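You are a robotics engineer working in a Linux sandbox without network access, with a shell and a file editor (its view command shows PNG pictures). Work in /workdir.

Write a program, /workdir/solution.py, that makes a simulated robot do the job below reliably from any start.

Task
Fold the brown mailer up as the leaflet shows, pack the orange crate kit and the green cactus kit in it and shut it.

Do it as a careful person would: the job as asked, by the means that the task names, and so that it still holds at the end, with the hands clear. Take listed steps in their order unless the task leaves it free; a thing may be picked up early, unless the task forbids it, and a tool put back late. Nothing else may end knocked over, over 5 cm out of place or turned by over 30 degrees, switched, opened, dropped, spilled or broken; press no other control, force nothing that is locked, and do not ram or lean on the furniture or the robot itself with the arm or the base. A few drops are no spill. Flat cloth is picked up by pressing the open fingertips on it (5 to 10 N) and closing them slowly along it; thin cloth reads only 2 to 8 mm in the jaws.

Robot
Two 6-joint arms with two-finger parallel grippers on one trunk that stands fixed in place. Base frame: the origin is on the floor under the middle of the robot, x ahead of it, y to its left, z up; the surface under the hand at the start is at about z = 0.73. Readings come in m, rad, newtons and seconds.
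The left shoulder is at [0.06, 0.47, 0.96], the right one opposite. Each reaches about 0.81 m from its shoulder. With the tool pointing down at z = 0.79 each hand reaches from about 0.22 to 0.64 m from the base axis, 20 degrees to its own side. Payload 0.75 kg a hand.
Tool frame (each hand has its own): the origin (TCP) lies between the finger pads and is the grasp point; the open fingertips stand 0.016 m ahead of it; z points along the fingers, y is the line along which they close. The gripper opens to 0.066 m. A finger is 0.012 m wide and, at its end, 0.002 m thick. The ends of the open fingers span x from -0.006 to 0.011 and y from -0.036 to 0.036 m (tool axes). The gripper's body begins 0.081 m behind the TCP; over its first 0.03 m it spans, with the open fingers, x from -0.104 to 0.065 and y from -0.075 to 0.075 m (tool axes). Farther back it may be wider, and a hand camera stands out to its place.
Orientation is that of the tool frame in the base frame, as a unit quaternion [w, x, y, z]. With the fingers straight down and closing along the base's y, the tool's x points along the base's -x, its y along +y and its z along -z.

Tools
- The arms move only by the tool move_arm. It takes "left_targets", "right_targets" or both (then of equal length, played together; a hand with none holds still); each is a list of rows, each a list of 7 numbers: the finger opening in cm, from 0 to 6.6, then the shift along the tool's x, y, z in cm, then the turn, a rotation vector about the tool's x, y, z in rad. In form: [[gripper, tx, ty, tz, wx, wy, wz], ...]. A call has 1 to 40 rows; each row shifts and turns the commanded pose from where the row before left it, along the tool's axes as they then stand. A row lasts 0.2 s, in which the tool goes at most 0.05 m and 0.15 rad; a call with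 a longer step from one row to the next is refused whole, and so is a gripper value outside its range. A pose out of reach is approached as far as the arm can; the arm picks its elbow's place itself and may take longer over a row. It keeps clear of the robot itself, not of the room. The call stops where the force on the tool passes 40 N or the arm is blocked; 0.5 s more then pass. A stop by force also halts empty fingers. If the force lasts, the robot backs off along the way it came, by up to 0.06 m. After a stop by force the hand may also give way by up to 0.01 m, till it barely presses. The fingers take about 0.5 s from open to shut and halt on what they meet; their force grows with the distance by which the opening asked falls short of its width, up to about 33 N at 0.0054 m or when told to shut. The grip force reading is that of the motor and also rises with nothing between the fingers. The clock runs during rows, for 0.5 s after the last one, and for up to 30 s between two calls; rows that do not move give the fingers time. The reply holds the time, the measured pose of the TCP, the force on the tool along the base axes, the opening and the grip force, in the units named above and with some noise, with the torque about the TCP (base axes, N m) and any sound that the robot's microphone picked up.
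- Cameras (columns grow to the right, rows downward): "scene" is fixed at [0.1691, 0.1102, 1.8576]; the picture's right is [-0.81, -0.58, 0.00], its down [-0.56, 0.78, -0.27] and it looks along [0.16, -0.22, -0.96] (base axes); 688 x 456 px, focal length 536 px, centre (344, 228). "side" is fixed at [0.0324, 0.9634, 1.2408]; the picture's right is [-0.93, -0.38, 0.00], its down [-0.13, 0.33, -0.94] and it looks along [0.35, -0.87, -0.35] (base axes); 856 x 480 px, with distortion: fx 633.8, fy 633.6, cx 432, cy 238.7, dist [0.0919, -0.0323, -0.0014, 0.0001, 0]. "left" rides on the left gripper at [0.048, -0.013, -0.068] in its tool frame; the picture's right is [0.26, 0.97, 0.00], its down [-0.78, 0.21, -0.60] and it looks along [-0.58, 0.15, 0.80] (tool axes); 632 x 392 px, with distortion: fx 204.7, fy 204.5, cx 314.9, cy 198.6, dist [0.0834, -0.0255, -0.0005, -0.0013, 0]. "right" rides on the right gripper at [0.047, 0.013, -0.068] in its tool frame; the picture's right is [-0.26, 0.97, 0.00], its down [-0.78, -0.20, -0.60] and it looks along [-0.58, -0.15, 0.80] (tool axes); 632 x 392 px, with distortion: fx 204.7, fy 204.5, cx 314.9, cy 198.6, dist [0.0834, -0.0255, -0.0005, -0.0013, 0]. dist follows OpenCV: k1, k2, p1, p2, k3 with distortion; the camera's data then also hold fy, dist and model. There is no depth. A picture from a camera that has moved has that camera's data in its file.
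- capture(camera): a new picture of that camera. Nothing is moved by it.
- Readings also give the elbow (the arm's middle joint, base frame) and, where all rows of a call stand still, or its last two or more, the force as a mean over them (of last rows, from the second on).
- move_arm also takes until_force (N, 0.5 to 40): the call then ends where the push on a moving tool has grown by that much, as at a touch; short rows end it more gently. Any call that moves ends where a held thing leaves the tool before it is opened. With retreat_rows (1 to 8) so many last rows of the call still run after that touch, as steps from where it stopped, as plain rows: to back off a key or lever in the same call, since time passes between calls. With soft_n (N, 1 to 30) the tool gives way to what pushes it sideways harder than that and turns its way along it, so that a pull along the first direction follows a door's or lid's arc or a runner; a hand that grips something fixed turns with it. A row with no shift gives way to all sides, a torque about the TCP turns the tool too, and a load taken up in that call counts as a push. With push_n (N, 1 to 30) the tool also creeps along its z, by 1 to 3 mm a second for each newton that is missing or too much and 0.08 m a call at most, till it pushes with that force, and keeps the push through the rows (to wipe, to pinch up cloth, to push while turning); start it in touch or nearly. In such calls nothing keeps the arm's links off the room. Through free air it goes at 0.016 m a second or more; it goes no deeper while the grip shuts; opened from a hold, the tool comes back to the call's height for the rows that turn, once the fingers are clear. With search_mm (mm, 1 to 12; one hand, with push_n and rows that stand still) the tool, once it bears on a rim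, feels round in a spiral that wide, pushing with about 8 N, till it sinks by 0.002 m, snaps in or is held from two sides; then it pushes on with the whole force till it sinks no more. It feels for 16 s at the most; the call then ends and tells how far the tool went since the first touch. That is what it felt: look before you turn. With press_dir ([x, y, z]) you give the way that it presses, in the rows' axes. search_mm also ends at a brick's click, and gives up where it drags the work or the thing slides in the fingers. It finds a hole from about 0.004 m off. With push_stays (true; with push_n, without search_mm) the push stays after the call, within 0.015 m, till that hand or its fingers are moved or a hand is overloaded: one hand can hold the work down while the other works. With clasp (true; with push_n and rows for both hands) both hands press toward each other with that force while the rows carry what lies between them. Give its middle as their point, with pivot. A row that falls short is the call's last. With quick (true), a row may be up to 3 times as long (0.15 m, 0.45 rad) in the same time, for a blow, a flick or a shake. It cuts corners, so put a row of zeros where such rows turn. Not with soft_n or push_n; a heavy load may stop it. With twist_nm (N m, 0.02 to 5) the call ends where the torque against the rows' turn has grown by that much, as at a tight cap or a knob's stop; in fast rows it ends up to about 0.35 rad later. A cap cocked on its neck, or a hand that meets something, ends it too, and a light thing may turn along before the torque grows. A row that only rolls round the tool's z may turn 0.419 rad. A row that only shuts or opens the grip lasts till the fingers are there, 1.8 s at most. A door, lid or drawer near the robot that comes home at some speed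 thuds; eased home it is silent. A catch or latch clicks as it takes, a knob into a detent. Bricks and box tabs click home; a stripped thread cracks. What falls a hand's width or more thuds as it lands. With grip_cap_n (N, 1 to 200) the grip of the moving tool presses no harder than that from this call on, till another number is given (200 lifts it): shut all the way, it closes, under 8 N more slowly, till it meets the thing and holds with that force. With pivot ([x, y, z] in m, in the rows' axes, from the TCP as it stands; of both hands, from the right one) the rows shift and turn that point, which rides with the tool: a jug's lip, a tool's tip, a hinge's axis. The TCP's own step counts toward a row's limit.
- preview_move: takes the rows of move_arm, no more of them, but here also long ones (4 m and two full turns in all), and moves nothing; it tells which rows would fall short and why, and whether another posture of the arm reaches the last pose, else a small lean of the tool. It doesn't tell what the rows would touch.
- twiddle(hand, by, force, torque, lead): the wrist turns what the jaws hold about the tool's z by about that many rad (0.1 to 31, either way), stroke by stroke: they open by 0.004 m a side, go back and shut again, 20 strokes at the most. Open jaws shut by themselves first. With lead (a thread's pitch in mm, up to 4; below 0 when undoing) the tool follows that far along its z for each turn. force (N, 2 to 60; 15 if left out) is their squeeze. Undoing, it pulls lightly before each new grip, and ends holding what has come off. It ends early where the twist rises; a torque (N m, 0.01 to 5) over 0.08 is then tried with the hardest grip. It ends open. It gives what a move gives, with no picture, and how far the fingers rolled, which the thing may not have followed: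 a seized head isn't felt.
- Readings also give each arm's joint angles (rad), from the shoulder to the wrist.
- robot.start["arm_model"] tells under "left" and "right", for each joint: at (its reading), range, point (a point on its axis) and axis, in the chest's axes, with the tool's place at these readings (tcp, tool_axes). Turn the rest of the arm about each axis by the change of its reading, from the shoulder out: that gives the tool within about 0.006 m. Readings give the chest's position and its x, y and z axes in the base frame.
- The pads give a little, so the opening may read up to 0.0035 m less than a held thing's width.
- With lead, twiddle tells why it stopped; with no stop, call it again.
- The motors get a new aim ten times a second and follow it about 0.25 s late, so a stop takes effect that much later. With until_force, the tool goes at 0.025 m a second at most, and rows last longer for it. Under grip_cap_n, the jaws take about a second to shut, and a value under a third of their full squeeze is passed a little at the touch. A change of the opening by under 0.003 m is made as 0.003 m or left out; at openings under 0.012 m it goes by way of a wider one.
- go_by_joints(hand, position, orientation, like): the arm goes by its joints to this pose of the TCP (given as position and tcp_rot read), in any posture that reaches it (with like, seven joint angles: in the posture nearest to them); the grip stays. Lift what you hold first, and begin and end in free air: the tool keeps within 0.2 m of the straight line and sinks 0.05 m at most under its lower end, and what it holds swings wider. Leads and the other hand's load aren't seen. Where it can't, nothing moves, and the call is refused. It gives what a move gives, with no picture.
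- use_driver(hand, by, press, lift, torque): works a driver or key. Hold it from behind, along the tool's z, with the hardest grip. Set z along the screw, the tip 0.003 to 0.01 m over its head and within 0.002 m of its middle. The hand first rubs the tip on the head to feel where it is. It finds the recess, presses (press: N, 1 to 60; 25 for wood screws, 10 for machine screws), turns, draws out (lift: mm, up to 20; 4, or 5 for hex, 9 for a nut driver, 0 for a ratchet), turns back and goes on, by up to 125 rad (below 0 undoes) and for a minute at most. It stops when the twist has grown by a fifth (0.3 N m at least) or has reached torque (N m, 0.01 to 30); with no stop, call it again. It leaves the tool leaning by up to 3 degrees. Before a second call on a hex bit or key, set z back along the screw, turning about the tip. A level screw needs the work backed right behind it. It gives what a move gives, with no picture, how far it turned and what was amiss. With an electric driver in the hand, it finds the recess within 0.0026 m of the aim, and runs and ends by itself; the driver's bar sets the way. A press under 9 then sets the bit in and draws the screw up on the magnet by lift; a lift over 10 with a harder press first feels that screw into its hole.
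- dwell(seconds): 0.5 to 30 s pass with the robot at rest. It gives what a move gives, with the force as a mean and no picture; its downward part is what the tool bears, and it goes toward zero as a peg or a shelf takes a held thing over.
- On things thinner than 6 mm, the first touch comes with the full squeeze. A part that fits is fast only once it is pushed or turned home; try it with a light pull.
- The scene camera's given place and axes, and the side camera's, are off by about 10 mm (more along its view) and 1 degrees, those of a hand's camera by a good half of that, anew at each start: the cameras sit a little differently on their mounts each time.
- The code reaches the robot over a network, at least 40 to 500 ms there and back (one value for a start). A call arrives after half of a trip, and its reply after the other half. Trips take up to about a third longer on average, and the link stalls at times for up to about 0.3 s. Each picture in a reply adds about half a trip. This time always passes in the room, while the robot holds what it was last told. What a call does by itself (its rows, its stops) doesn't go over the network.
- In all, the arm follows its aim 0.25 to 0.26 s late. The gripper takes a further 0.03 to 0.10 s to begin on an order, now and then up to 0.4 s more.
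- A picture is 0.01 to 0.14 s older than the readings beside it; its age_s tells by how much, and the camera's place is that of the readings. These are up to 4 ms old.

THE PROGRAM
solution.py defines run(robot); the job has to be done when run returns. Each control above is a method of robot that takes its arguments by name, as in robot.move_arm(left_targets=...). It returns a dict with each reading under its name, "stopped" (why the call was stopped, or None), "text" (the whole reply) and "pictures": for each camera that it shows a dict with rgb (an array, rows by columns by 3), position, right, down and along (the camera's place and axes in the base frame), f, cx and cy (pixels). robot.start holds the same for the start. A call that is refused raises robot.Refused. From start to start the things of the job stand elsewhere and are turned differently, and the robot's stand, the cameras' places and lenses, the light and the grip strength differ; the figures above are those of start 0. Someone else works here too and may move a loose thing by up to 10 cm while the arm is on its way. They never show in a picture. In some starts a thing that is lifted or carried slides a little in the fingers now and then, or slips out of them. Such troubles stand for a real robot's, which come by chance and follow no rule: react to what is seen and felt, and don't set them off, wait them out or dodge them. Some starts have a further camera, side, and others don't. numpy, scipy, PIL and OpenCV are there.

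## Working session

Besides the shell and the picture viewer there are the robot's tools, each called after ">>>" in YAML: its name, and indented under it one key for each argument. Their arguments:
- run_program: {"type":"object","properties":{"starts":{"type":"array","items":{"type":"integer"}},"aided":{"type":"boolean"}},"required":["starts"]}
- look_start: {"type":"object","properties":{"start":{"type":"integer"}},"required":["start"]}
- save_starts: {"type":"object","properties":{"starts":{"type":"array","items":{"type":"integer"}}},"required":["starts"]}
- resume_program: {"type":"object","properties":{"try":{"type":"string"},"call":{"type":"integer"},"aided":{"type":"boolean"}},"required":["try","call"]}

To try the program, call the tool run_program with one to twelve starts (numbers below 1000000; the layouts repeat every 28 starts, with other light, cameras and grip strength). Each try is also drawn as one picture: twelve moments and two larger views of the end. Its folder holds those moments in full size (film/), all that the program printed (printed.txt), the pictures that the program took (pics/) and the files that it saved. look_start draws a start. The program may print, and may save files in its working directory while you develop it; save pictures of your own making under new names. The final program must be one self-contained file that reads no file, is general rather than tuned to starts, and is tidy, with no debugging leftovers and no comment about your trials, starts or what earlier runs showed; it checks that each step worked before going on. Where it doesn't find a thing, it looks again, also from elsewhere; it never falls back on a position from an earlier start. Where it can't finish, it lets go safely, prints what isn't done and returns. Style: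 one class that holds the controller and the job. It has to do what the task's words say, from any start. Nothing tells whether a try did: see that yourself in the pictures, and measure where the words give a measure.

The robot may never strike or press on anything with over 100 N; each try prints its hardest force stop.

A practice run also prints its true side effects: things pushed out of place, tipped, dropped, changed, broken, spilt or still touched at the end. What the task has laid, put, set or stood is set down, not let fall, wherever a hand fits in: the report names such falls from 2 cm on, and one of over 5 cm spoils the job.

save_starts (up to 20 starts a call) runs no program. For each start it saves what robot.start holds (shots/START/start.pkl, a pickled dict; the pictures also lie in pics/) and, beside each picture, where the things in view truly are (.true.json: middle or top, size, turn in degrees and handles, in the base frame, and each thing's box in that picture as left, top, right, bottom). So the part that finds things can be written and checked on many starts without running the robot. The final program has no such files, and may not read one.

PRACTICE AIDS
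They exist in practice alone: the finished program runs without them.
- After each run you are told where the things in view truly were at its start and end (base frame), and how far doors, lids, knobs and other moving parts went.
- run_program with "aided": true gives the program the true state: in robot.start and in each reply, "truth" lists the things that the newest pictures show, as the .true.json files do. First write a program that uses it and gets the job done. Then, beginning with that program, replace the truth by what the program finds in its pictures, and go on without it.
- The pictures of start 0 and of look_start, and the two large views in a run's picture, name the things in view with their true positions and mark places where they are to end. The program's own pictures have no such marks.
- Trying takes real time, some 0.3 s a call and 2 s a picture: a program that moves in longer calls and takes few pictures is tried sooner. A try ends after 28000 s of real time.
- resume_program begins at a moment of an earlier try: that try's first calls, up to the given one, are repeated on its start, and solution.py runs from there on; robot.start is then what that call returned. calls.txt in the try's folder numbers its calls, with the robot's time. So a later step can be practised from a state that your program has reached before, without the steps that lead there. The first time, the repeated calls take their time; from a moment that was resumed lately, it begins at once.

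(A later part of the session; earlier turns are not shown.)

```bash
cd /workdir
cat dev/exp1.py dev/exp2.py dev/exp4.py dev/exp5.py | cut -c1-260; grep -n "def braced" -A8 dev/exp8.py; grep -n "def G" -A2 dev/exp8.py
```

```text
from core import *
VIEWS=[((120,0,170),180,90,45),((150,40,60),180,90,0),((130,90,70),180,85,-55),((110,30,75),205,58,50),((140,30,60),180,85,130),((120,30,85),95,62,40)]
def calibrate(d):
    sc=d.capture('scene'); s,*g=d.find_blank(sc,True); d.state[-3:]=g; d.doubt(.03,5); d.measure_flat(sc)
    pics=[]
    for v in VIEWS:
        d.fly(gap=OPEN,**{h:d.spot(h,*v) for h in HANDS}); d.move(rest=1,**{h:d.goal[h][0] for h in HANDS})
        for h in HANDS: pics.append(d.capture(h))
    for rnd in range(2):
        d.spread=np.diag(SPREAD**2); d.doubt(.03,5)
        for h in HANDS: d.measure_fingers([p for p in pics if p['camera']==h])
        d.measure_flat(sc); L=[]
        for i,p in enumerate(pics):
            g=d.find_blank(p,False)[1:] if i<2 and rnd==0 else None
            L.append(d.measure_flat(p,g))
        d.p('calib',np.array(L)*100,d.state[-3:]*1000)
def relook(d,h):
    d.doubt(.003,1.5); l=d.measure_flat(d.capture(h)); d.p('relook',f'{l:.2f}',d.state[-3:]*[1000,1000,57.3]); d.q()
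def start(d,x=.345):
    d.fly(left=d.spot('left',(100,0,100)),right=d.spot('right',(170,0,100)))
    d.hold('left',d.spot('left',(40,0,3),185,65,80)); d.q('held')
    d.drag('left',np.r_[x-d.state[-3],0,0]); d.q('dragged')
def steps(d,keys,n,speed=.07,tag=''):
    for i in range(0,len(keys),n): d.move(speed=speed,right=keys[i:i+n]); d.q(tag+' '+d.err('right'))
def front(d):
    start(d,.395); d.lift('left',by=25)
    d.hold('left',d.spot('left',(55,45,3),195,50,10))
    d.fly(gap=OPEN,right=d.spot('right',(45,-80,70),90,79,-90)); relook(d,'right')
    key=d.swinger('right',(45,-56.5),270,-90)
    d.pry('right','left',key,63.5,85); d.q('released'); d.pic('side')
    d.move(speed=.1,right=[key(80,45),key(78,12,gap=.05),key(52,20,gap=.05)]); d.q('under')
    steps(d,[key(52,a,gap=.04) for a in range(30,171,10)],3); d.pic('side')
    d.move(speed=.1,right=[key(52,a,gap=.04) for a in range(160,59,-20)]); d.q('back'); d.pic('side')
def scoop(d,upto=150):
    T=[(0,(95,183),42,180),(10,(85,175),36,182),(20,(72,165),26,190),(35,(60,150),16,200),(60,(55,135),10,205),(90,(50,120),12,203),(120,(50,113),22,195),(150,(50,110),34,190)]
    keys=[d.spot('right',(150,183,4),180,42,0)]
    for a in range(0,upto+1,10):
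        x,y,el,az=[np.interp(a,[t[0] for t in T],v) for v in np.array([(*t[1],t[2],t[3]) for t in T]).T]
        p=folded('back',(x,y,-3),{'back':a}); p[2]=max(p[2],4); keys.append(d.spot('right',p,az,el,0))
    return keys
def back(d):
    start(d); d.lift('left',by=25)
    d.hold('left',d.spot('left',(40,165,3),140,52,50))
    d.fly(gap=OPEN,right=d.spot('right',(135,120,70),180,79,90)); relook(d,'right')
    d.pry('right','left',d.swinger('right',(76.5,183),0,90),55.5,80); d.q('released'); d.lift('left',by=30)
    keys=scoop(d)
    d.fly(gap=0,right=shifted(keys[0],mm(0,-10,50)),left=d.spot('left',(75,-42,33),190,43,0))
    d.hold('left',d.spot('left',(75,-42,3),190,43,0)); d.fly(right=keys[0]); d.mark('scoop')
    steps(d,keys[1:7],2); d.pic('side'); steps(d,keys[7:],2);d.pic('side')
    d.move(speed=.1,right=keys[::-1][1:10]); d.q('back'); d.pic('side')
def side(d):
    start(d); d.lift('left',by=25)
    d.hold('left',d.spot('left',(40,0,3),185,55,85))
    d.fly(gap=OPEN,right=d.spot('right',(190,-20,70),180,79,90)); relook(d,'right')
    key=d.swinger('right',(154.5,0),0,90)
    d.pry('right','left',key,65,75); d.q('released'); d.pic('side')
    d.move(speed=.1,right=[key(80,45),key(78,5),key(52,12)]); d.q('under')
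    steps(d,[key(52,a,gap=.045) for a in range(20,171,15)],2); d.pic('side')
    d.move(speed=.1,right=[key(52,a,gap=.045) for a in range(150,29,-20)]); d.q('back'); d.pic('side')
from core import *
from exp1 import calibrate,relook,VIEWS
def start(d,x=.34,y=-.03):
    d.fly(left=d.spot('left',(100,0,100)),right=d.spot('right',(170,0,100)))
    d.hold('left',d.spot('left',(30,45,3),185,65,80)); d.q('held')
    d.drag('left',np.r_[x-d.state[-3],y-d.state[-2],0]); d.q('dragged'); d.lift('left',by=25)
def steps(d,keys,n,speed=.07,tag='',hand='right',**k):
    for i in range(0,len(keys),n): d.move(speed=speed,**{hand:keys[i:i+n]},**k); d.q(tag+' '+d.err(hand)+f" g{d.readings[hand+'_finger_gap']*1000:.1f}")
def pinch_wing(d,lean,y=180):
    key=d.swinger('right','wing',y+3,90); pitch0=d.fold.get('back',0)+d.fold.get('lid',0)
    def wk(back,pitch,gap=0,depth=22):
        return d.spot('right',d.on('right','wing',(76.5+depth,y,1.5),{'back':back,'lid':pitch-back,'wing':90}),90,90-(pitch-pitch0)-lean,0),gap
    d.move(speed=.15,right=[key(75,45,15),key(72,8),key(45,15)]); d.q('under')
    d.fold['right wing']=90; b=d.fold.get('back',0)
    d.move(speed=.08,right=[key(45,a,gap=g) for a,g in((35,.06),(55,.05),(70,.04))]+[wk(b,pitch0,.02,30),wk(b,pitch0,.012),wk(b,pitch0,0)],rest=4)
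    d.q(f"pinched g{d.readings['right_finger_gap']*1000:.1f} f{d.readings['right_grasp_force']}")
    return wk
def lift_lid(d,top=70):
    d.hold('left',d.spot('left',(40,170,3),150,55,60))
    d.fly(gap=OPEN,right=d.spot('right',(135,120,70),180,79,90)); relook(d,'right'); d.sync(True)
    d.pry('right','left',d.swinger('right','wing',183,90),55.5,80); d.q('released'); d.fold['right wing']=36
    wk=pinch_wing(d,6)
    d.lift('left',by=30); d.hold('left',d.spot('left',(45,5,3),190,50,10))
    steps(d,[wk(a,a*.9) for a in np.linspace(0,top,8)[1:]],4); steps(d,[wk(a,a*.95) for a in np.linspace(top,30,5)[1:]],4)
    d.move(right=wk(30,29,.03),rest=2); d.q('opened'); d.fold.update({'back':30,'right wing':45})
    d.move(right=[wk(30,29,.05,75)]); d.q('left it'); d.pic('right')
    d.drag('left',np.r_[.392-d.state[-3],-.015,0]); d.q('dragged'); d.sync(); d.lift('left',by=25); d.mark('lid')
def pry_front(d):
    d.fly(gap=OPEN,right=[d.spot('right',(130,20,150),180,85,45),d.spot('right',(130,-60,100),90,79,-90)],left=d.spot('left',(50,0,70),200,60,100))
    d.hold('left',d.spot('left',(-20,11,3),205,59,205))
    d.fly(gap=OPEN,right=d.spot('right',(55,-90,60),90,79,-90)); d.sync(); d.pic('right')
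    d.pry('right','left',d.swinger('right','front',42,-90),63.5,80); d.q('released'); d.fold['front']=36; d.pic('right'); d.mark('pried')
def front(d,holder,top=170):
    d.lift('left',by=40); d.sync(); d.hold('left',d.spot('left',*holder))
    key=d.swinger('right','front',55,-90)
    if d.fold['back']>50: d.fly(gap=OPEN,right=[d.spot('right',(130,-30,150),180,85,45),d.spot('right',(100,-80,100),90,79,-90)])
    d.move(speed=.1,right=[key(80,45),key(76,12),key(52,20)]); d.q('under'); d.fold['front']=0
    steps(d,[key(52,a,gap=.025 if a>50 else .04) for a in range(30,top+1,10)],3); d.dwell(2); d.q('top')
    d.move(speed=.1,right=[key(54,a,gap=.03) for a in range(top-10,69,-20)]+[key(80,70)]); d.q('back'); d.fold['front']=80
    d.fly(right=d.spot('right',(130,-70,130),90,79,-90)); d.pic('right'); d.pic('scene'); d.q(); d.mark('front')
def back(d,top=165,pitch=80):
    d.fly(gap=OPEN,right=d.spot('right',(160,-30,150),180,85,45))
    d.lift('left',by=75); d.sync(); d.fly(left=[d.spot('left',(62,-20,80),105,85,86),d.spot('left',(62,-22,30),105,85,86)]); d.hold('left',d.spot('left',(62,-27,3),105,65,86))
    d.fly(gap=OPEN,right=d.spot('right',(125,100,150),180,85,90)); d.pic('right'); d.readfold('back','lid'); d.q()
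    wk=pinch_wing(d,9,172); b=d.fold['back']
    steps(d,[wk(a,np.interp(a,[b,80,top],[b,65,pitch])) for a in np.linspace(b,top,13)[1:]],3); d.dwell(2); d.q('top'); d.pic('scene')
    steps(d,[wk(a,np.interp(a,[82,top],[50,pitch])) for a in np.linspace(top,82,8)[1:]],4)
    d.move(right=wk(82,50,.03),rest=2); d.q('opened')
    d.fold.update({'back':80,'lid':-35,'right wing':45})
    d.move(right=[wk(82,50,.05,75)]); d.q('left it'); d.pic('scene'); d.pic('right'); d.mark('back')
def A(d): start(d); lift_lid(d); pry_front(d); front(d,((48,23,3),226,61,192)); back(d)
def B(d): start(d); lift_lid(d); pry_front(d); back(d); front(d,((68,32,3),161,58,100))
from core import *
from exp2 import steps
def both(d,hand,holder,keys,n,tag='',brace=.8,**k):
    frame,gap,force=d.goal[holder]; force=force*[0,0,1]
    for i in range(0,len(keys),n):
        K=keys[i:i+n]; ok=d.move(**{hand:K,holder:[(frame,gap,force-brace*x[2]*[1,1,0]) for x in K]},**k); d.q(f'{tag} {d.err(hand)} {d.err(holder)}')
        if not ok: return False
    return True
def swing(d,hand,holder,name,place,roll,reach,top,table,n=4,squeeze=9):
    """table: angle, radius, slope, gap"""
    table=np.array(table,float)
    def at(a,push=None):
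        r,sl,g=[np.interp(a,table[:,0],c) for c in table.T[1:]]
        return d.swinger(hand,name,place,roll,sl)(r,a,0,np.interp(a,[35,65],[squeeze,0]) if push is None else push,g/1000)
    key=d.swinger(hand,name,place,roll)
    d.fly(gap=OPEN,**{hand:key(reach+6,0,25)[0]})
    d.move(speed=.04,**{hand:[key(reach+6,0,-2.5),key(reach+1,0,-2.5)]})
    both(d,hand,holder,[key(reach,0,-2,p) for p in np.linspace(0,squeeze,4)[1:]],3,'press')
    both(d,hand,holder,[at(a) for a in np.linspace(5,top,int(top/6))],n,'swing')
    return at
def front(d):
    d.fly(gap=OPEN,left=[d.spot('left',(130,-40,100),180,85,0),d.spot('left',(130,-70,90),90,79,-90)],right=[d.spot('right',(130,30,170),180,80,100),d.spot('right',(60,0,90),190,60,180)])
    d.hold('right',d.spot('right',(4,8,3),186,52,183))
    d.fly(gap=OPEN,left=d.spot('left',(55,-90,60),90,79,-90)); d.sync(); d.pic('left'); d.pic('side')
    at=swing(d,'left','right','front',42,-90,63.5,84,[(35,63.5,79,66),(65,52,79,50)],n=2); d.pic('side')
    d.move(speed=.1,left=[at(a,0) for a in (70,55)]+[shifted(at(55,0)[0],d.toward('left',mm(0,-20,20)))]); d.q('released')
def side(d,h,holder=(38,-10,180,77,180)):
    o=HANDS[h=='left']; d.sync()
    d.fly(gap=OPEN,**{h:d.spot(h,(190,0,110),180,79,90),o:d.spot(o,(holder[0]+15,holder[1],100),*holder[2:])})
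    d.hold(o,d.spot(o,(*holder[:2],3),*holder[2:])); d.pic(h)
    at=swing(d,h,o,'inner',0,90,62,152,[(35,62,79,66),(65,50,79,55),(100,45,75,34),(150,45,65,24)],n=6); d.dwell(3); d.q('top')
    d.move(speed=.12,**{h:[at(a,0) for a in (130,110,90,70)]}); d.fly(gap=OPEN,**{h:d.spot(h,(150,0,75),180,79,90)}); d.q('L'); d.fold[own(h,'inner')]=82; d.pic(h)
    at=swing(d,h,o,'outer',0,90,71.5,88,[(35,71.5,79,66),(65,60,79,66),(88,60,65,66)],n=5); d.dwell(6); d.q('top'); d.pic(h)
    d.move(speed=.12,**{h:[at(a,0) for a in (70,55,40)]}); d.q('down')
    d.fly(**{h:[d.spot(h,(135,0,110),180,70,90)]}); d.q('clear'); d.fold[own(h,'outer')]=50; d.pic(h); d.mark(h+'L')
def roll(d,h):
    def at(a,r,sl,g): return d.swinger(h,'outer',0,90,sl,np.interp(sl,[55,80],[0,-15]))(r,a,0,0,g/1000)
    d.fly(gap=.032,**{h:[d.spot(h,(180,0,100),180,50,90),at(45,95,45,32)[0]]})
    d.fold[own(h,'outer')]=0
    steps(d,[at(47,60,45,32),at(60,58,48,34),at(75,55,52,36),at(89,52,58,38),at(90,45,70,36),at(90,40,85,32),at(90,35,90,20),at(90,30,90,12)],1,hand=h,tag='roll',rest=1); d.pic(h)
    T=at(90,30,90,10)[0]
    d.move(rest=3,**{h:(T,.0)}); d.q(f"squeezed {d.readings[h+'_finger_gap']} "+d.err(h))
    for f in (8,16): d.move(rest=2,**{h:(T,0,[0,0,-f])}); d.q(f'down {f} '+d.err(h))
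    d.move(**{h:T}); d.move(rest=2,**{h:(T,.03)}); d.q('opened'); d.fly(**{h:shifted(T,mm(0,0,80))}); d.q('up'); d.pic(h); d.pic('scene'); d.mark(h+'done')
def front2(d,holder,place=42,squeeze=9,force=16,n=1,gap=0):
    d.sync(); d.p('---',holder,place,squeeze,force)
    d.fly(gap=OPEN,left=d.spot('left',(55,-90,60),90,79,-90))
    d.hold('right',d.spot('right',(*holder[:2],3),*holder[2:]),force)
    key=d.swinger('left','front',place,-90); r=63.5
    d.fly(gap=OPEN,left=key(r+6,0,25)[0])
    d.move(speed=.04,left=[key(r+6,0,-2.5),key(r+1,0,-2.5)])
    both(d,'left','right',[key(r,0,-2,p) for p in np.linspace(0,squeeze,4)[1:]],3,'press')
    for i,a in enumerate((3,6,9,12,16,20,26,32)):
        ok=both(d,'left','right',[key(r,a,0,squeeze)],1,f'a{a}')
        if a in(9,20): d.pic('side')
        if not ok: break
    d.readfold('front'); done=d.fold['front']>15; d.fold['front']=0
    if not done: d.move(left=[key(r+12,5,10)]); d.lift('left','right',by=40)
    return done
def lever(d,h,name,place,roll,reach,top=24,grip=11,down=24):
    _,point,axis,_=PANELS[own('right',name)]; out=np.array([-axis[1],axis[0],0]); crease=np.r_[point+place*np.abs(axis),3]
    az=np.degrees(np.arctan2(-out[1],-out[0]))
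    key=lambda r,z,sl:d.swinger(h,name,place,roll,sl)(r,0,z)[0]
    F=[0,0,-down]; G=lambda:f"g{d.readings[h+'_finger_gap']*1000:.1f} f{d.readings[h+'_grasp_force']} "+d.err(h)
    d.fly(gap=OPEN,**{h:key(reach+9,20,81)}); d.move(speed=.04,**{h:[key(reach+9,-2.5,81),key(reach-3,-2.5,81)]}); d.q('edge '+G())
    pad=d.tip(h); across=pad[:3,1]*np.sign(pad[:3,1]@d.toward(h,out)); o=pad[:3,3]+across*.033; o[2]=TABLE
    def at(a):
        R=d.spot(h,(0,0,0),az,87.4+a,roll)[:3,:3]; ac=R[:,1]*np.sign(R[:,1]@d.toward(h,out))
        return pose(o-ac*.033 if a<0 else o-d.toward(h,out)*.066+[0,0,.003]+ac*.033,R)
    d.move(**{h:[(at(-5),OPEN,np.multiply(F,.5)),(at(-2),OPEN,F),(at(0),OPEN,F)]}); d.q('down '+G())
    d.move(rest=4,grip=6,**{h:(at(0),.054,F)}); d.q("squeezed "+G())
    d.move(**{h:(at(2),.054,F)}); d.q("2 "+G()); d.move(rest=1,grip=grip,**{h:(at(3),.054,F)}); d.q("3 "+G())
    for A in((5,7),(9,12),(15,18),(21,top)):
        d.move(**{h:[(at(a),.054,F) for a in A]}); d.q(f"a{A[-1]} "+G())
    d.pic('side')
    d.move(**{h:[(at(a),.054,F) for a in (18,12)]}); d.move(grip=200,rest=2,**{h:[(at(10),OPEN,F)]}); d.q('opened')
    d.move(speed=.1,**{h:[at(10),shifted(at(5),d.toward(h,out*.01)+[0,0,.025])]}); d.q('left it')
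from core import *
from exp1 import calibrate,relook,VIEWS
from exp2 import steps,pinch_wing
from exp3 import PUSH
P=dict(wall=25,ear=4,inner=12,outer=12,grip=15,eartop=152,s=38)
def start(d,x=.338,y=-.045):
    d.fly(left=d.spot('left',(100,0,100)),right=d.spot('right',(170,0,100)))
    d.hold('left',d.spot('left',(20,45,3),185,68,80)); d.q('held')
    d.drag('left',np.r_[x-d.state[-3],y-d.state[-2],0]); d.q('dragged'); d.lift('left',by=25)
def lift_lid(d,top=98):
    d.hold('left',d.spot('left',(40,170,3),150,57,60))
    d.fly(gap=OPEN,right=d.spot('right',(135,120,70),180,79,90)); relook(d,'right'); d.sync(True)
    d.pry('right','left',d.swinger('right','wing',183,90),55.5,80); d.q('released'); d.fold['right wing']=36
    wk=pinch_wing(d,6)
    d.lift('left',by=30); d.hold('left',d.spot('left',(55,-20,3),175,58,0))
    def at(a):
        p=d.on('right','wing',(76.5+22,180,1.5),{'back':a,'wing':90}); return d.spot('right',p,90,84-.62*a,0),0
    steps(d,[at(a) for a in np.linspace(0,top,11)[1:]],10); d.dwell(4); steps(d,[at(a) for a in np.linspace(top,45,6)[1:]],5)
    d.move(right=(at(45)[0],.03),rest=2); d.fold.update({'back':42,'right wing':52})
    d.move(right=[(at(45)[0]@pose(mm(0,0,-60)),.05)]); d.q('left it'); d.pic('right'); d.sync()
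    d.drag('left',np.r_[.378-d.state[-3],-.05-d.state[-2],0]); d.q('dragged'); d.sync(); d.lift('left',by=40); d.mark('lid')
def lever(d,h,name,place,roll,reach,top=38,grip=15,down=26):
    _,point,axis,_=PANELS[own('right',name)]; out=np.array([-axis[1],axis[0],0])
    az=np.degrees(np.arctan2(-out[1],-out[0]))
    key=lambda r,z,sl:d.swinger(h,name,place,roll,sl)(r,0,z)[0]
    F=[0,0,-down]; G=lambda:f"g{d.readings[h+'_finger_gap']*1000:.1f} f{d.readings[h+'_grasp_force']} "+d.err(h)
    d.fly(gap=OPEN,**{h:key(reach+9,20,81)}); d.move(speed=.04,**{h:[key(reach+9,-1.5,81),key(reach-9,-1.5,81)]}); d.q('edge '+G())
    pad=d.tip(h); across=pad[:3,1]*np.sign(pad[:3,1]@d.toward(h,out)); o=pad[:3,3]+across*.033; o[2]=TABLE
    def at(a):
        R=d.spot(h,(0,0,0),az,87.4+a,roll)[:3,:3]; ac=R[:,1]*np.sign(R[:,1]@d.toward(h,out))
        return pose(o-ac*.033 if a<0 else o-d.toward(h,out)*.0655+[0,0,.003]+ac*.0325,R)
    d.move(**{h:[(at(-5),OPEN,np.multiply(F,.5)),(at(-2),OPEN,F),(at(0),OPEN,F)]}); d.q('down '+G())
    d.move(rest=2,grip=9,**{h:(at(0),.054,F)}); d.q("squeezed "+G())
    d.move(rest=1,grip=grip,**{h:(at(1.5),.054,F)}); d.q("1.5 "+G())
    for A in((4,7),(10,14),(20,26),(32,top)):
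        d.move(**{h:[(at(a),.054,F) for a in A]}); d.q(f"a{A[-1]} "+G())
    d.dwell(4); d.move(**{h:[(at(a),.054,F) for a in (30,22)]}); d.move(grip=200,rest=2,**{h:[(at(20),OPEN,F)]}); d.q('opened')
    d.move(speed=.1,**{h:[at(20),shifted(at(8),d.toward(h,out*.008)+[0,0,.03])]}); d.q('left it')
def lever_front(d):
    d.fly(gap=OPEN,left=d.spot('left',(170,-20,110),180,80,0),right=[d.spot('right',(130,0,130),180,85,0),d.spot('right',(60,-80,80),90,85,-90)])
    d.sync(); d.pic('right'); lever(d,'right','front',45,-90,63.5,grip=P['grip']); d.fold['front']=20; d.fly(right=d.spot('right',(110,-70,100),90,85,-90)); d.pic('right'); d.mark('pried')
def back(d,top=150):
    d.sync(); d.readfold('back'); b=d.fold['back']
    def at(a,x=48,off=3):
        r,az,sl,roll=[np.interp(a,PUSH[:,0],c) for c in PUSH.T[1:]]
        push=np.interp(a,[b,90,115,130],[0,2,2.5,5])
        return d.spot('right',d.on('right','back',(x,56.5+r,-off),{'back':a,'lid':0}),az,sl,roll),0,push*d.toward('right',turn(0,a)[:,2])
    d.fly(gap=0,right=[d.spot('right',(150,0,120),190,60,60),d.spot('right',(170,80,110),190,30,40),at(b-10,160)[0]])
    d.fly(gap=0,left=d.spot('left',(30,-35,80),90,65,-90)); d.hold('left',d.spot('left',(0,-30,3),90,58,-90),18); d.pic('left'); d.pic('right')
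    d.move(speed=.1,right=[at(b-10)[0]]); d.q('in'); d.fold.update(back=0)
    steps(d,[at(a) for a in np.linspace(b,top,13)],13); d.dwell(P['wall']); d.q('top '+d.err('left'))
    steps(d,[at(a)[0] for a in np.linspace(top,72,8)[1:]],8,speed=.1); d.move(right=at(72,160)[0])
    d.fold.update({'back':88,'lid':-15}); d.q('out'); d.pic('left'); d.pic('right'); d.lift('left',by=70); d.mark('back')
def sweeper(d,h,name,place,roll,reach,depth=12):
    def at(a,gap=OPEN,slope=79,off=0,depth=depth):
        key=d.swinger(h,name,place,roll,slope)
        if a>=slope: return key(reach-depth,a-np.degrees(off/(reach-depth)),gap=gap)
        T,g,f=key(reach,a,gap=gap); ac=T[:3,1]*np.sign(T[2,1]); T=shifted(T,T[:3,2]*depth/1000-ac*off/1000)
        low=TABLE+.001-(T[:3,3]-ac*gap/2)[2]
        return shifted(T,[0,0,max(low,0)]),g,f
    return at
def front(d,top=146):
    d.sync(); d.readfold('back','lid','front'); f=d.fold['front']
    d.fly(left=d.spot('left',(55,-95,80),90,79,-90),right=[d.spot('right',(180,40,110),190,40,50),d.spot('right',(100,20,90),180,55,80)])
    d.hold('right',d.spot('right',(70,22,3),178,56,83))
    at=sweeper(d,'left','front',55,-90,63.5)
    d.move(speed=.1,left=[at(f,off=9,depth=-25),at(f,off=9)]); d.q('under'); d.fold['front']=0
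    steps(d,[at(a,gap=np.interp(a,[40,90],[OPEN,.025])) for a in np.linspace(f,top,16)],4,hand='left'); d.dwell(P['wall']); d.q('top')
    d.move(speed=.1,left=[at(a,.025) for a in np.linspace(top,75,6)[1:]]+[at(75,.025,depth=-25)]); d.q('back'); d.fold['front']=88
    d.fly(left=d.spot('left',(130,-70,130),90,79,-90)); d.lift('right',by=75); d.pic('left'); d.pic('right'); d.pic('scene'); d.q(); d.mark('front')
def ear(d,h,name,holder):
    o=HANDS[h=='left']; s=1 if name=='back ear' else -1; d.sync(); top=P['eartop']
    az1,sl1,roll=(125,67,0) if s>0 else (215,57,120)
    def at(a,z=0,r=42):
        az=np.interp(a,[90,165],[180,az1]); sl=np.interp(a,[30,90,165],[60,66,sl1])
        return shifted(d.spot(h,d.on(h,name,(85+r,s*73,-3),{name:a,'back':90,'front':90}),az,sl,roll+az-180),mm(0,0,z))
    d.fly(gap=0,**{h:[d.spot(h,(150,0,100),180,65,roll)],o:d.spot(o,(holder[0]+20,holder[1],100),*holder[2:])})
    d.hold(o,d.spot(o,(*holder[:2],3),*holder[2:]))
    d.fly(**{h:[shifted(at(-32,45,50),d.toward(h,mm(30,0,0))),at(-32,0,50)]}); d.fold[own(h,name)]=-90
    steps(d,[at(a) for a in np.linspace(-15,top,12)],6,hand=h); d.dwell(P['ear']); d.q('top')
    d.move(speed=.1,**{h:[at(a) for a in np.linspace(top,72,6)[1:]]}); d.fold[own(h,name)]=88
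    d.fly(**{h:shifted(at(72,80),d.toward(h,mm(30,0,0)))}); d.q('done'); d.pic(h); d.lift(o,by=80); d.pic(o)
def ears(d):
    ear(d,'right','back ear',(58,-10,180,60,180)); ear(d,'right','front ear',(58,-10,180,60,180)); d.mark('ears1')
    ear(d,'left','back ear',(38,-14,180,72,180)); ear(d,'left','front ear',(38,-14,180,72,180)); d.pic('scene'); d.mark('ears')
def side(d,h,holder=(34,-10,180,79,180)):
    o=HANDS[h=='left']; d.sync()
    d.fly(gap=OPEN,**{h:d.spot(h,(190,0,110),180,79,90),o:d.spot(o,(holder[0]+5,holder[1],100),*holder[2:])})
    d.hold(o,d.spot(o,(*holder[:2],3),*holder[2:])); d.pic(h)
    d.pry(h,o,d.swinger(h,'inner',0,90),62,66,10); d.q('released')
    at0=sweeper(d,h,'inner',0,90,62,14); at=lambda a,**k:at0(a,np.interp(a,[40,100,150],[OPEN,.034,.024]),np.interp(a,[90,150],[79,65]),**k)
    d.move(speed=.1,**{h:[at(25,off=10,depth=-10),at(25,off=10)]})
    steps(d,[at(a) for a in np.linspace(28,158,14)],7,hand=h); d.dwell(P['inner']); d.q('top')
    d.move(speed=.12,**{h:[at(a) for a in (130,110,90,75)]}); d.fly(gap=OPEN,**{h:d.spot(h,(150,0,78),180,79,90)}); d.q('L'); d.fold[own(h,'inner')]=95; d.pic(h)
    from exp4 import swing
    at=swing(d,h,o,'outer',0,90,71.5,90,[(35,71.5,79,66),(65,60,79,66),(88,60,65,66)],n=8); d.dwell(P['outer']); d.q('top'); d.pic(h)
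    d.move(speed=.12,**{h:[at(a,0) for a in (70,55,45)]}); d.q('down')
    d.fly(**{h:[d.spot(h,(130,0,115),180,70,90)]}); d.q('clear'); d.fold[own(h,'outer')]=55; d.pic(h); d.mark(h+'L')
def jaws(d,h,outer,inner,y=0):
    """tips at these (x,z)"""
    v=np.subtract(inner,outer); sl=90-np.degrees(np.arctan2(v[1],-v[0])); m=np.add(inner,outer)/2
    return d.spot(h,(m[0],y,m[1]),180,sl,90)@pose(rotation=turn(1,np.interp(sl,[55,80],[0,-15]))),norm(v)/1000
def roll(d,h):
    s=P['s']
    def tips(a,rel,u):
        e=lambda t:np.array([np.cos(rad(t)),np.sin(rad(t))]); c=np.array([88,1.5])
        return c+u*e(a)+1.5*e(a-90),c+70*e(a)+s*e(a+rel)+1.5*e(a+rel-90)
    def at(a,rel,u): return jaws(d,h,*tips(a,rel,u))
    T,g=at(55,98,58); d.fly(gap=g,**{h:[d.spot(h,(170,0,115),180,50,90),T@pose(mm(0,0,-35))]})
    d.fold[own(h,'outer')]=0
    steps(d,[(T,g),at(72,100,52),at(89,105,46),at(89.5,120,42),at(90,135,38),at(90,150,34),at(90,162,32),jaws(d,h,(89.5,31),(79,31))],1,hand=h,tag='roll',rest=1); d.pic(h)
    T=jaws(d,h,(89.5,31),(80.5,31))[0]
    d.move(rest=3,**{h:(T,.0)}); d.q(f"squeezed {d.readings[h+'_finger_gap']} "+d.err(h))
    for f in (10,20): d.move(rest=2,**{h:(T,0,[0,0,-f])}); d.q(f'down {f} '+d.err(h))
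    d.dwell(8); d.q('dwelt'); d.mark(h+'squeezed')
    d.move(**{h:T}); d.move(rest=2,**{h:(T,.04)}); d.q('opened'); d.fly(**{h:shifted(T,mm(0,0,80))}); d.q('up'); d.pic(h); d.pic('scene'); d.mark(h+'done')
def A(d): start(d); lift_lid(d); lever_front(d); back(d); front(d); ears(d); side(d,'right'); roll(d,'right')
19:def braced(d,h,keys,n,tag,**k):
20-    o=HANDS[h=='left']; T,g,F=d.goal[o]; F=F*[0,0,1]
21-    for j in range(0,len(keys),n):
22-        rows=d.sampled(h,keys[j:j+n],.08,.6)
23-        d.move(speed=1,spin=9,**{h:rows,o:[(T,g,F-.8*r[2]*[1,1,0]) for r in rows]},**k); d.q(tag+' '+G(d,h)+d.err(h))
24-def ridge(d,h):
25-    d.sync(); k=lambda *a,**kw:K(d,h,*a,**kw)
26-    T=k(0,0,60,16,46,0)[0]
27-    d.fly(gap=0,**{h:[d.spot(h,(225,-10,60),180,50,90),shifted(T,d.toward(h,mm(35,0,0)))]}); d.fold[own(h,'inner')]=0
2:def G(d,h): return f"g{d.readings[h+'_finger_gap']*1000:.1f} f{d.readings[h+'_grasp_force']} "
3-def stand(d,h,holder=(2,-8,180,64,180),top=100):
4-    o=HANDS[h=='left']; d.sync()
```

```bash
cd /workdir; sed -n 1,110p dev/exp6.py | cut -c1-260; sed -n 1,22p dev/exp7.py | cut -c1-260; grep -n "def ear2" -A26 dev/exp9.py | cut -c1-260; dev/L 39 | sed -E 's/ (tf|low|rlw|llw)=[-0-9]+//g' | grep -v '^ ' | cut -c1-170 | head -30
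```

```text
from core import *
from exp1 import calibrate,relook,VIEWS
from exp2 import steps,pinch_wing
from exp3 import PUSH
from exp4 import swing
from exp5 import start,lift_lid,sweeper,jaws
import exp5
P=dict(eartop=158,s=38,down=19)
def need(d,name,least):
    d.readfold(name)
    if not hasattr(d,'snaps') and d.fold.get(name,0)<least: d.p('FAILED',name,d.fold.get(name)); raise RuntimeError(name)
def hold2(d,h,frame,gap=.04,force=18):
    d.fly(gap=gap,**{h:shifted(frame,mm(0,0,25))}); d.move(speed=.06,**{h:[frame,(frame,gap,[0,0,-force])]})
def lever(d,h,name,place,roll,reach,tops=(26,36,36),grip=15,down=19):
    _,point,axis,_=PANELS[own('right',name)]; out=np.array([-axis[1],axis[0],0]); O=d.toward(h,out)
    az=np.degrees(np.arctan2(-out[1],-out[0]))
    key=lambda r,z,sl:d.swinger(h,name,place,roll,sl)(r,0,z)[0]
    F=[0,0,-down]; G=lambda:f"g{d.readings[h+'_finger_gap']*1000:.1f} f{d.readings[h+'_grasp_force']} "+d.err(h)
    d.fly(gap=OPEN,**{h:key(reach+9,20,81)}); d.move(speed=.04,**{h:[key(reach+9,-1.5,81),key(reach-9,-1.5,81)]}); d.q('edge '+G())
    pad=d.tip(h); o=pad[:3,3]+pad[:3,1]*np.sign(pad[:3,1]@O)*.033; o[2]=TABLE
    def at(a,gap=.065):
        R=d.spot(h,(0,0,0),az,87.4+a,roll)[:3,:3]; ac=R[:,1]*np.sign(R[:,1]@O)
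        return pose(o-ac*.033 if a<0 else o-O*.0655+[0,0,.003]+ac*gap/2,R)
    d.move(**{h:[(at(-5),OPEN,np.multiply(F,.5)),(at(-2),OPEN,F),(at(0),OPEN,F)]})
    for top in tops:
        d.move(grip=9,**{h:(at(0),.044,F)}); d.q("squeezed "+G()); g=d.readings[h+'_finger_gap']
        d.move(grip=grip,spin=.5,rest=2,**{h:[(at(a,g),.044,F) for a in np.linspace(1.5,top,7)]}); d.q(f"a{top} "+G())
        d.move(spin=.6,**{h:[(at(top-14,g),.044,F),(at(top-20),OPEN,F),(at(0),OPEN,F)]}); d.q('opened '+G())
    d.move(grip=200,speed=.1,**{h:[at(0),shifted(at(0),O*.008+[0,0,.05])]}); d.q('left it')
def lever_front(d):
    d.fly(gap=OPEN,left=d.spot('left',(170,-20,110),180,80,0),right=[d.spot('right',(130,0,130),180,85,0),d.spot('right',(60,-80,80),90,85,-90)])
    d.sync(); d.pic('right'); lever(d,'right','front',45,-90,63.5); d.fold['front']=28; d.fly(right=d.spot('right',(110,-70,100),90,85,-90)); d.pic('right'); need(d,'front',12); d.mark('pried')
def back(d,top=165):
    d.sync(); d.readfold('back'); b=d.fold['back']
    def at(a,x=48,off=3):
        r,az,sl,roll=[np.interp(a,PUSH[:,0],c) for c in PUSH.T[1:]]
        push=np.interp(a,[b,90,115,130],[0,2,2.5,5])
        return d.spot('right',d.on('right','back',(x,56.5+r,-off),{'back':a,'lid':0}),az,sl,roll),0,push*d.toward('right',turn(0,a)[:,2])
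    d.fly(gap=0,right=[d.spot('right',(150,0,120),190,60,60),d.spot('right',(170,80,110),190,30,40),at(b-10,160)[0]])
    d.fly(gap=0,left=d.spot('left',(30,-35,80),90,65,-90)); d.hold('left',d.spot('left',(0,-40,3),90,56,-90),20); d.pic('left'); d.pic('right')
    d.move(speed=.1,right=[at(b-10)[0]]); d.fold.update(back=0)
    steps(d,[at(a) for a in np.linspace(b,top,14)],14); d.dwell(8); d.q('top '+d.err('left'))
    steps(d,[at(a)[0] for a in np.linspace(top,66,8)[1:]],8,speed=.1); d.move(right=at(66,160)[0])
    d.fold.update({'back':77,'lid':-10}); d.q('out'); d.pic('left'); d.pic('right'); d.lift('left',by=70); need(d,'back',70); d.mark('back')
def front(d,top=155):
    d.sync(); d.readfold('back','lid','front'); f=d.fold['front']
    d.fly(left=d.spot('left',(55,-95,80),90,79,-90),right=[d.spot('right',(180,40,110),190,40,50),d.spot('right',(100,20,90),180,55,80)])
    d.hold('right',d.spot('right',(70,24,3),178,56,83),22)
    at=sweeper(d,'left','front',55,-90,63.5,14)
    d.move(speed=.1,left=[at(f,off=9,depth=-25),at(f,off=9)]); d.fold['front']=0
    def push(a):
        T,g,_=at(a,gap=np.interp(a,[40,90],[OPEN,.025])); return T,g,d.toward('left',np.interp(a,[f,35,90,150],[0,3,3,3])*turn(0,-a)[:,2]+[0,np.interp(a,[f,35,70],[1.5,2,0]),0])
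    steps(d,[push(a) for a in np.linspace(f,top,16)],4,hand='left'); d.dwell(8); d.q('top')
    d.move(speed=.1,left=[at(a,.025) for a in np.linspace(top,68,6)[1:]]+[at(68,.025,depth=-25)]); d.fold['front']=77
    d.fly(left=d.spot('left',(130,-70,130),90,79,-90)); d.lift('right',by=75); d.pic('left'); d.pic('right'); d.pic('scene'); d.q(); need(d,'front',65); d.mark('front')
def ear(d,h,name):
    s=1 if name=='back ear' else -1; d.sync(); top=P['eartop']
    def at(a,r=40,out=0,z=0):
        p=d.on(h,name,(85+r,s*(56.5+36),-3),{name:a})
        return shifted(d.spot(h,p,180+s*np.interp(a,[0,90,150],[8,-5,-8]),26,25),d.toward(h,mm(out,0,z)))
    d.fly(gap=0,**{h:[at(-28,38,55,25),at(-28,38)]}); d.fold[own(h,name)]=-90
    steps(d,[at(a) for a in np.linspace(-10,top,12)],6,hand=h); d.dwell(2); d.q('top')
    d.move(speed=.12,**{h:[at(a) for a in np.linspace(top,72,5)[1:]]+[at(72,40,70,25)]}); d.fold[own(h,name)]=88; d.q('done'); d.pic(h); need(d,own(h,name),70)
def ears(d,h,holder):
    o=HANDS[h=='left']; d.sync(); d.readfold('back','lid','front')
    d.fly(**{h:[d.spot(h,(160,0,110),180,60,60),d.spot(h,(190,30,75),180,26,25)],o:d.spot(o,(holder[0]+20,holder[1],100),*holder[2:])})
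    hold2(d,o,d.spot(o,(*holder[:2],3),*holder[2:])); d.pic(h); d.pic(o)
    ear(d,h,'back ear'); ear(d,h,'front ear'); d.lift(o,by=85); d.pic(o); d.pic('scene'); d.mark(h+'ears')
def side(d,h,holder=(36,-8,180,76,180)):
    o=HANDS[h=='left']; d.sync()
    d.fly(gap=OPEN,**{h:d.spot(h,(190,0,110),180,79,90),o:d.spot(o,(holder[0]+5,holder[1],100),*holder[2:])})
    hold2(d,o,d.spot(o,(*holder[:2],3),*holder[2:])); d.pic(h)
    d.pry(h,o,d.swinger(h,'inner',0,90),62,78,10); d.q('released'); need(d,own(h,'inner'),18)
    at0=sweeper(d,h,'inner',0,90,62,14); at=lambda a,**k:at0(a,np.interp(a,[40,100,150],[OPEN,.034,.024]),np.interp(a,[90,150],[79,65]),**k)
    d.move(speed=.1,**{h:[at(25,off=10,depth=-10),at(25,off=10)]})
    steps(d,[at(a) for a in np.linspace(28,160,14)],14,hand=h); d.dwell(2); d.q('top')
    d.move(speed=.12,**{h:[at(a) for a in (130,110,90,75)]}); d.fly(gap=OPEN,**{h:d.spot(h,(150,0,78),180,79,90)}); d.q('L'); d.fold[own(h,'inner')]=88; d.pic(h)
    at=swing(d,h,o,'outer',0,90,71.5,92,[(35,71.5,79,66),(65,60,79,66),(88,60,65,66)],n=16); d.dwell(4); d.q('top'); d.pic(h)
    d.move(speed=.12,**{h:[at(a,0) for a in (70,55,42)]})
    d.fly(**{h:[d.spot(h,(140,0,115),180,70,90)]}); d.q('clear'); d.fold[own(h,'outer')]=50; d.pic(h); need(d,own(h,'outer'),40); d.mark(h+'L')
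def roll(d,h):
    s=P['s']; d.sync()
    def tips(a,rel,u):
        e=lambda t:np.array([np.cos(rad(t)),np.sin(rad(t))]); c=np.array([88,1.5])
        return c+u*e(a)+1.5*e(a-90),c+70*e(a)+s*e(a+rel)+1.5*e(a+rel-90)
    def at(a,rel,u): return jaws(d,h,*tips(a,rel,u))
    T,g=jaws(d,h,(131,35),(102,76)); d.fly(gap=g,**{h:[d.spot(h,(175,0,110),180,45,90),T@pose(mm(0,0,-40))]})
    d.fold[own(h,'outer')]=0
    steps(d,[(T,g),jaws(d,h,(112,47),(80,76)),jaws(d,h,(89.5,48),(52,74)),at(90,105,46),at(90,120,42),at(90,135,38),at(90,150,34),at(90,162,32),jaws(d,h,(89.5,31),(79,31))],1,hand=h,tag='roll',rest=1); d.pic(h)
    T=jaws(d,h,(89.5,31),(80.5,31))[0]
    d.move(rest=3,**{h:(T,.0)}); d.q(f"squeezed {d.readings[h+'_finger_gap']} "+d.err(h)); d.mark(h+'squeezed')
    for f in (10,20): d.move(rest=2,**{h:(T,0,[0,0,-f])}); d.q(f'down {f} '+d.err(h))
    d.pic(h); d.pic(HANDS[h=='left'])
def B(d): lever_front(d); back(d); front(d); ears(d,'right',(55,-10,180,62,180)); side(d,'right'); roll(d,'right')
def repush(d,top=97):
    d.sync(); d.readfold('back','front'); b=d.fold['back']
    def at(a,x=55,off=3):
        r,az,sl,roll=[np.interp(a,PUSH[:,0],c) for c in PUSH.T[1:]]
        return d.spot('right',d.on('right','back',(x,56.5+58,-off),{'back':a,'lid':0}),az,max(sl,22),roll)
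    d.fly(gap=0,right=[d.spot('right',(180,30,115),190,50,60),d.spot('right',(180,100,80),190,26,30),at(b-18,160)])
    d.move(speed=.1,right=[at(b-18)])
    steps(d,[at(a) for a in np.linspace(b,top,5)],5); d.dwell(3); d.q('top')
    steps(d,[at(a) for a in (85,70,60)]+[at(60,170)],8,speed=.1)
    def ft(a,x=55): return d.spot('right',d.on('right','front',(x,-56.5-52,-3),{'front':a}),165,45,90)
    d.fly(right=[d.spot('right',(180,30,115),185,45,60),d.spot('right',(150,-95,110),170,45,90),ft(50)])
    steps(d,[ft(a) for a in np.linspace(65,top,5)],5); d.dwell(3); d.q('top')
    steps(d,[ft(a) for a in (85,70,55)]+[d.spot('right',(150,-95,110),170,45,90)],8,speed=.1); d.readfold('back','front'); d.mark('repushed')
def deep(d,h,y=-12):
    G=lambda:f"g{d.readings[h+'_finger_gap']*1000:.1f} f{d.readings[h+'_grasp_force']} "+d.err(h)
    J=lambda g,z:(d.spot(h,(89.5-g/2,y,z),180,90,90)@pose(rotation=turn(1,-15)),g/1000)
from exp6 import *
import exp6
from exp4 import both
def top(d,h,N=7,holder=(36,-8,180,76,180)):
    o=HANDS[h=='left']; d.sync()
    d.fly(gap=OPEN,**{h:d.spot(h,(190,0,110),180,79,90),o:d.spot(o,(holder[0]+5,holder[1],100),*holder[2:])})
    hold2(d,o,d.spot(o,(*holder[:2],3),*holder[2:]))
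    key=d.swinger(h,'top',0,90); r=69
    d.fly(gap=OPEN,**{h:key(r+6,0,25)[0]})
    d.move(speed=.04,**{h:[key(r+6,0,-2.5),key(r+1,0,-2.5)]})
    both(d,h,o,[key(r,0,-2,p) for p in np.linspace(0,N,4)[1:]],3,'press')
    both(d,h,o,[key(r,a,0,N) for a in np.linspace(5,62,10)],5,'pry')
    d.move(**{h:[key(r,62),key(r+10,55,4),key(r+16,30,4)],o:(*d.goal[o][:2],[0,0,-18])}); d.q('released'); need(d,own(h,'top'),10)
    d.fold[own(h,'top')]=0
    at0=sweeper(d,h,'top',0,90,69,14); at=lambda a,**k:at0(a,np.interp(a,[40,100,150],[OPEN,.034,.024]),np.interp(a,[90,150],[79,65]),**k)
    d.move(speed=.1,**{h:[at(18,off=10,depth=-10),at(18,off=10)]})
    steps(d,[(*at(a)[:2],d.toward(h,np.interp(a,[20,30,60,100],[1,3,3,0])*(turn(1,-a)@[-1,0,.3]))) for a in np.linspace(24,168,16)],3,hand=h); d.dwell(2); d.q('top')
    d.move(speed=.12,**{h:[at(a) for a in (130,110)]}); d.move(speed=.02,**{h:[at(a) for a in (90,75)]}); d.fly(gap=OPEN,**{h:d.spot(h,(150,0,85),180,79,90)}); d.q('L'); d.fold[own(h,'top')]=88; d.pic(h); d.mark(h+'top')
def repush(d,top=99):
    d.sync(); d.readfold('back','front'); b=d.fold['back']
    def at(a,x=55,off=3): return d.spot('right',d.on('right','back',(x,56.5+58,-off),{'back':a,'lid':0}),203,24,24)
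    d.fly(gap=0,right=[d.spot('right',(180,30,115),190,50,60),d.spot('right',(180,100,80),190,26,30),at(b-18,160)])
2:def ear2(d,h,name,top=140):
3-    s=1 if name=='back ear' else -1; d.sync(); wall=name.split()[0]; d.readfold(wall); b=d.fold[wall]
4-    def at(a,r=40,out=0,z=0):
5-        p=d.on(h,name,(85+r,s*(56.5+36),-3),{name:a,wall:np.interp(a,[0,40],[b,85])})
6-        return shifted(d.spot(h,p,180+s*np.interp(a,[0,90,150],[8,-5,-8]),31,25),d.toward(h,mm(out,0,z)))
7-    d.fly(gap=0,**{h:[at(-28,38,55,25),at(-28,38)]}); d.fold[own(h,name)]=-90
8-    steps(d,[at(a) for a in np.linspace(-10,top,12)],6,hand=h)
9-    d.move(speed=.06,**{h:[at(a) for a in np.linspace(top,60,5)[1:]]}); d.move(**{h:at(60,40,70,25)}); d.fold[own(h,name)]=75; d.q('done'); need(d,own(h,name),50)
10-def ears2(d,h,holder=(5,-10,180,72,180)):
11-    o=HANDS[h=='left']; d.sync(); d.readfold('back','lid','front')
12-    d.fly(**{h:[d.spot(h,(160,0,110),180,60,60),d.spot(h,(190,30,85),180,31,25)],o:d.spot(o,(holder[0]+20,holder[1],120),*holder[2:])})
13-    hold2(d,o,d.spot(o,(*holder[:2],3),*holder[2:]))
14-    ear2(d,h,'back ear'); ear2(d,h,'front ear'); d.lift(o,by=95); d.pic(h); d.pic(o); d.mark(h+'ears')
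15-def raise_flap(d,h,holder=(10,-8,180,70,180)):
16-    o=HANDS[h=='left']; d.sync()
17-    d.fly(gap=OPEN,**{h:d.spot(h,(190,0,120),180,79,90),o:[d.spot(o,(130,0,130),180,60,90),d.spot(o,(holder[0]+5,holder[1],110),*holder[2:])]})
18-    hold2(d,o,d.spot(o,(*holder[:2],3),*holder[2:]))
19-    d.pry(h,o,d.swinger(h,'inner',0,90),62,78,10); d.q('released'); need(d,own(h,'inner'),12)
20-    def at(phi,i,s,slope=79):
21-        A=chain(phi,8,i,62)-(62-s)*e2(max(phi+8+i,slope)); A[1]=max(A[1],2); g=np.interp(phi,[10,60],[66,10]); m=A-g/2*e2(slope-90)
22-        return d.spot(h,(m[0],-15,m[1]),180,slope,90),g/1000
23-    d.move(speed=.1,**{h:[shifted(at(0,5,48)[0],d.toward(h,mm(12,0,5))),shifted(at(0,5,48)[0],d.toward(h,mm(8,0,0)))]}); d.fold[own(h,'inner')]=0
24-    steps(d,[at(*k) for k in ((0,20,48),(10,30,48),(25,35,48),(45,35,48),(65,35,48),(80,35,48),(92,35,48))],3,hand=h,tag='raise',speed=.1)
25-    d.move(speed=.12,**{h:[at(70,25,48),at(45,20,48),shifted(at(40,20,48)[0],mm(0,0,35))]}); d.q('raised'); d.mark(h+'raised')
26-def grab(d,h,shift=0,F=12):
27-    d.sync(); d.readfold('back','front',own(h,'back ear'),own(h,'front ear'))
28-    def edge(name,L,ch={}): return d.on(h,name,(85+L,(1 if name[0]=='b' else -1)*(56.5+np.interp(L,[28,53],[58.5,44.5])),1.5),ch)
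140 281s l e[4.4 3.4 -0.5] F[10.7 -4.1 -1.] g0.0 | 0.402 -0.04 -103.0 0 bw=82 fw=68 lbe=48 lfe=-4 lid=-8 rbe=83 rfe=64
141 283s l e[1.1 0.7 0.7] F[-6.9 6. 4.9] g0.0 | 0.402 -0.04 -103.0 0 bw=66 fw=68 lbe=129 lfe=-4 lid=-8 rbe=83 rfe=64
143 286s done | 0.402 -0.04 -103.0 0 bw=66 fw=68 lbe=65 lfe=-4 rbe=83 rfe=64
145 290s l e[-0.9 -2.2 0.4] F[-7.5 5.4 4.7] g0.0 | 0.402 -0.04 -103.0 0 bw=66 fw=93 lbe=65 lfe=58 lid=-8 rbe=83 rfe=64
146 292s l e[3.8 1.7 -1.4] F[-3.7 3.8 3.3] g0.0 | 0.402 -0.04 -103.0 0 bw=66 fw=76 lbe=65 lfe=126 lid=-8 rbe=83 rfe=64
148 295s done | 0.402 -0.04 -103.0 0 bw=66 fw=76 lbe=65 lfe=64 lid=-8 rbe=83 rfe=64
CHECKPOINT leftears call 151 clock 297.3
157 310s pressed | 0.403 -0.041 -103.0 0 bw=66 fw=76 lbe=65 lfe=64 lid=-8 rbe=83 rfe=64
158 314s pried | 0.403 -0.041 -103.0 0 bw=66 fw=76 lbe=65 lfe=64 rbe=83 rfe=64 riw=61 rwt=7
159 315s released | 0.403 -0.041 -103.0 0 bw=66 fw=76 lbe=65 lfe=64 rbe=83 rfe=64 riw=28
161 319s raise r e[1.3 -2.9 0.2] F[0.8 -1.1 -5.1] g49.0 | 0.403 -0.041 -103.0 0 bw=66 fw=76 lbe=65 lfe=64 rbe=83 rfe=64 riw=48 row=16 rwt=8
162 321s raise r e[-1.7 -2.4 -0.6] F[-5.6 -6.8 0.5] g9.1 | 0.403 -0.041 -103.0 0 bw=66 fw=76 lbe=65 lfe=64 lid=-8 rbe=83 rfe=64 row=5 rwt=-1
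163 322s raise r e[-0.8 -3.7 -1.3] F[-6. -8.5 0.9] g9.1 | 0.403 -0.041 -103.0 0 bw=66 fw=76 lbe=65 lfe=64 lid=-8 rbe=83 rfe=64 row=5 rwt=-1
164 324s raised | 0.403 -0.041 -103.0 0 bw=66 fw=76 lbe=65 lfe=64 rbe=83 rfe=64 riw=28 row=5 rwt=-1
CHECKPOINT rightraised call 164 clock 324.1
grab {'back ear': (np.float64(51.0), array([106.6, 33.4, 62.2])), 'front ear': (np.float64(42.0), array([103.3, -32.6, 60.]))}
169 330s grab l e[0.4 0.8 0.5] F[1.4 -0.6 10.] g65.2 | 0.404 -0.041 -103.0 0 bw=66 fw=76 lbe=64 lfe=64 rbe=83 rfe=64 riw=28
170 332s grab l e[2.9 4.8 -2.2] F[-8.2 10.4 8.] g46.8 | 0.404 -0.045 -103.0 0 bw=76 fw=77 lbe=61 lfe=61 rbe=83 rfe=64 riw=28
171 333s grab l e[-0.8 4.1 -7.4] F[-8.5 10.7 3.] g31.6 | 0.402 -0.047 -101.0 0 bw=76 fw=79 lbe=61 lfe=60 rbe=83 rfe=64 riw=28
172 334s grab l e[-1.8 3.7 -8.9] F[-7.7 9.4 2.8] g15.5 | 0.402 -0.047 -101.0 0 bw=76 fw=79 lbe=61 lfe=60 rbe=83 rfe=64 riw=28
173 336s grab l e[-3.5 5.1 -15.8] F[-6.1 8.2 3.6] g11.5 | 0.402 -0.047 -101.0 0 bw=76 fw=79 lbe=61 lfe=59 rbe=83 rfe=64 riw=28
CHECKPOINT leftgrab call 174 clock 335.6
176 341s up r e[3.7 -6.2 -2.7] F[-0.1 -1.1 -6.5] g0.0 | 0.402 -0.046 -101.0 0 lbe=61 lfe=59 rbe=83 rfe=64 riw=21 row=5 rwt=-2
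177 342s up r e[0.1 -3.5 -3.2] F[-5.2 -3.3 4.] g0.0 | 0.402 -0.046 -101.0 0 fw=79 lbe=61 lfe=59 rbe=83 rfe=64 row=5 rwt=-2
CHECKPOINT rightup call 177 clock 342.1
178 343s top r e[-4.5 -3.3 -8.4] F[-4.1 -4.6 4.5] g9.9 | 0.402 -0.046 -101.0 0 fw=79 lbe=61 lfe=59 rbe=83 rfe=64 riw=21 row=5 rwt=-2
179 344s top r e[-1.2 -4.8 -7.5] F[-4. -4. 6.7] g19.7 | 0.401 -0.046 -101.0 0 fw=80 lbe=61 lfe=58 rbe=83 rfe=67 riw=21 row=5 rwt=-2
180 346s top r e[6.5 1.5 10.1] F[-6.4 -4.2 24.1] g43.8 | 0.395 -0.045 -101.0 0 fw=93 lbe=59 lfe=55 rbe=82 rfe=63
181 347s top r e[6.3 -11.2 -11.] F[1.2 0.1 3.7] g50.8 | 0.393 -0.044 -102.0 0 fw=84 lbe=59 lfe=55 rbe=82 rfe=64 riw=21 row=4 rwt=-1
182 348s top r e[4.5 -13.6 -10.9] F[-2.9 -0.6 6.9] g47.6 | 0.393 -0.045 -102.0 0 fw=84 lbe=59 lfe=55 rbe=82 rfe=64 riw=19 rwt=-2
```

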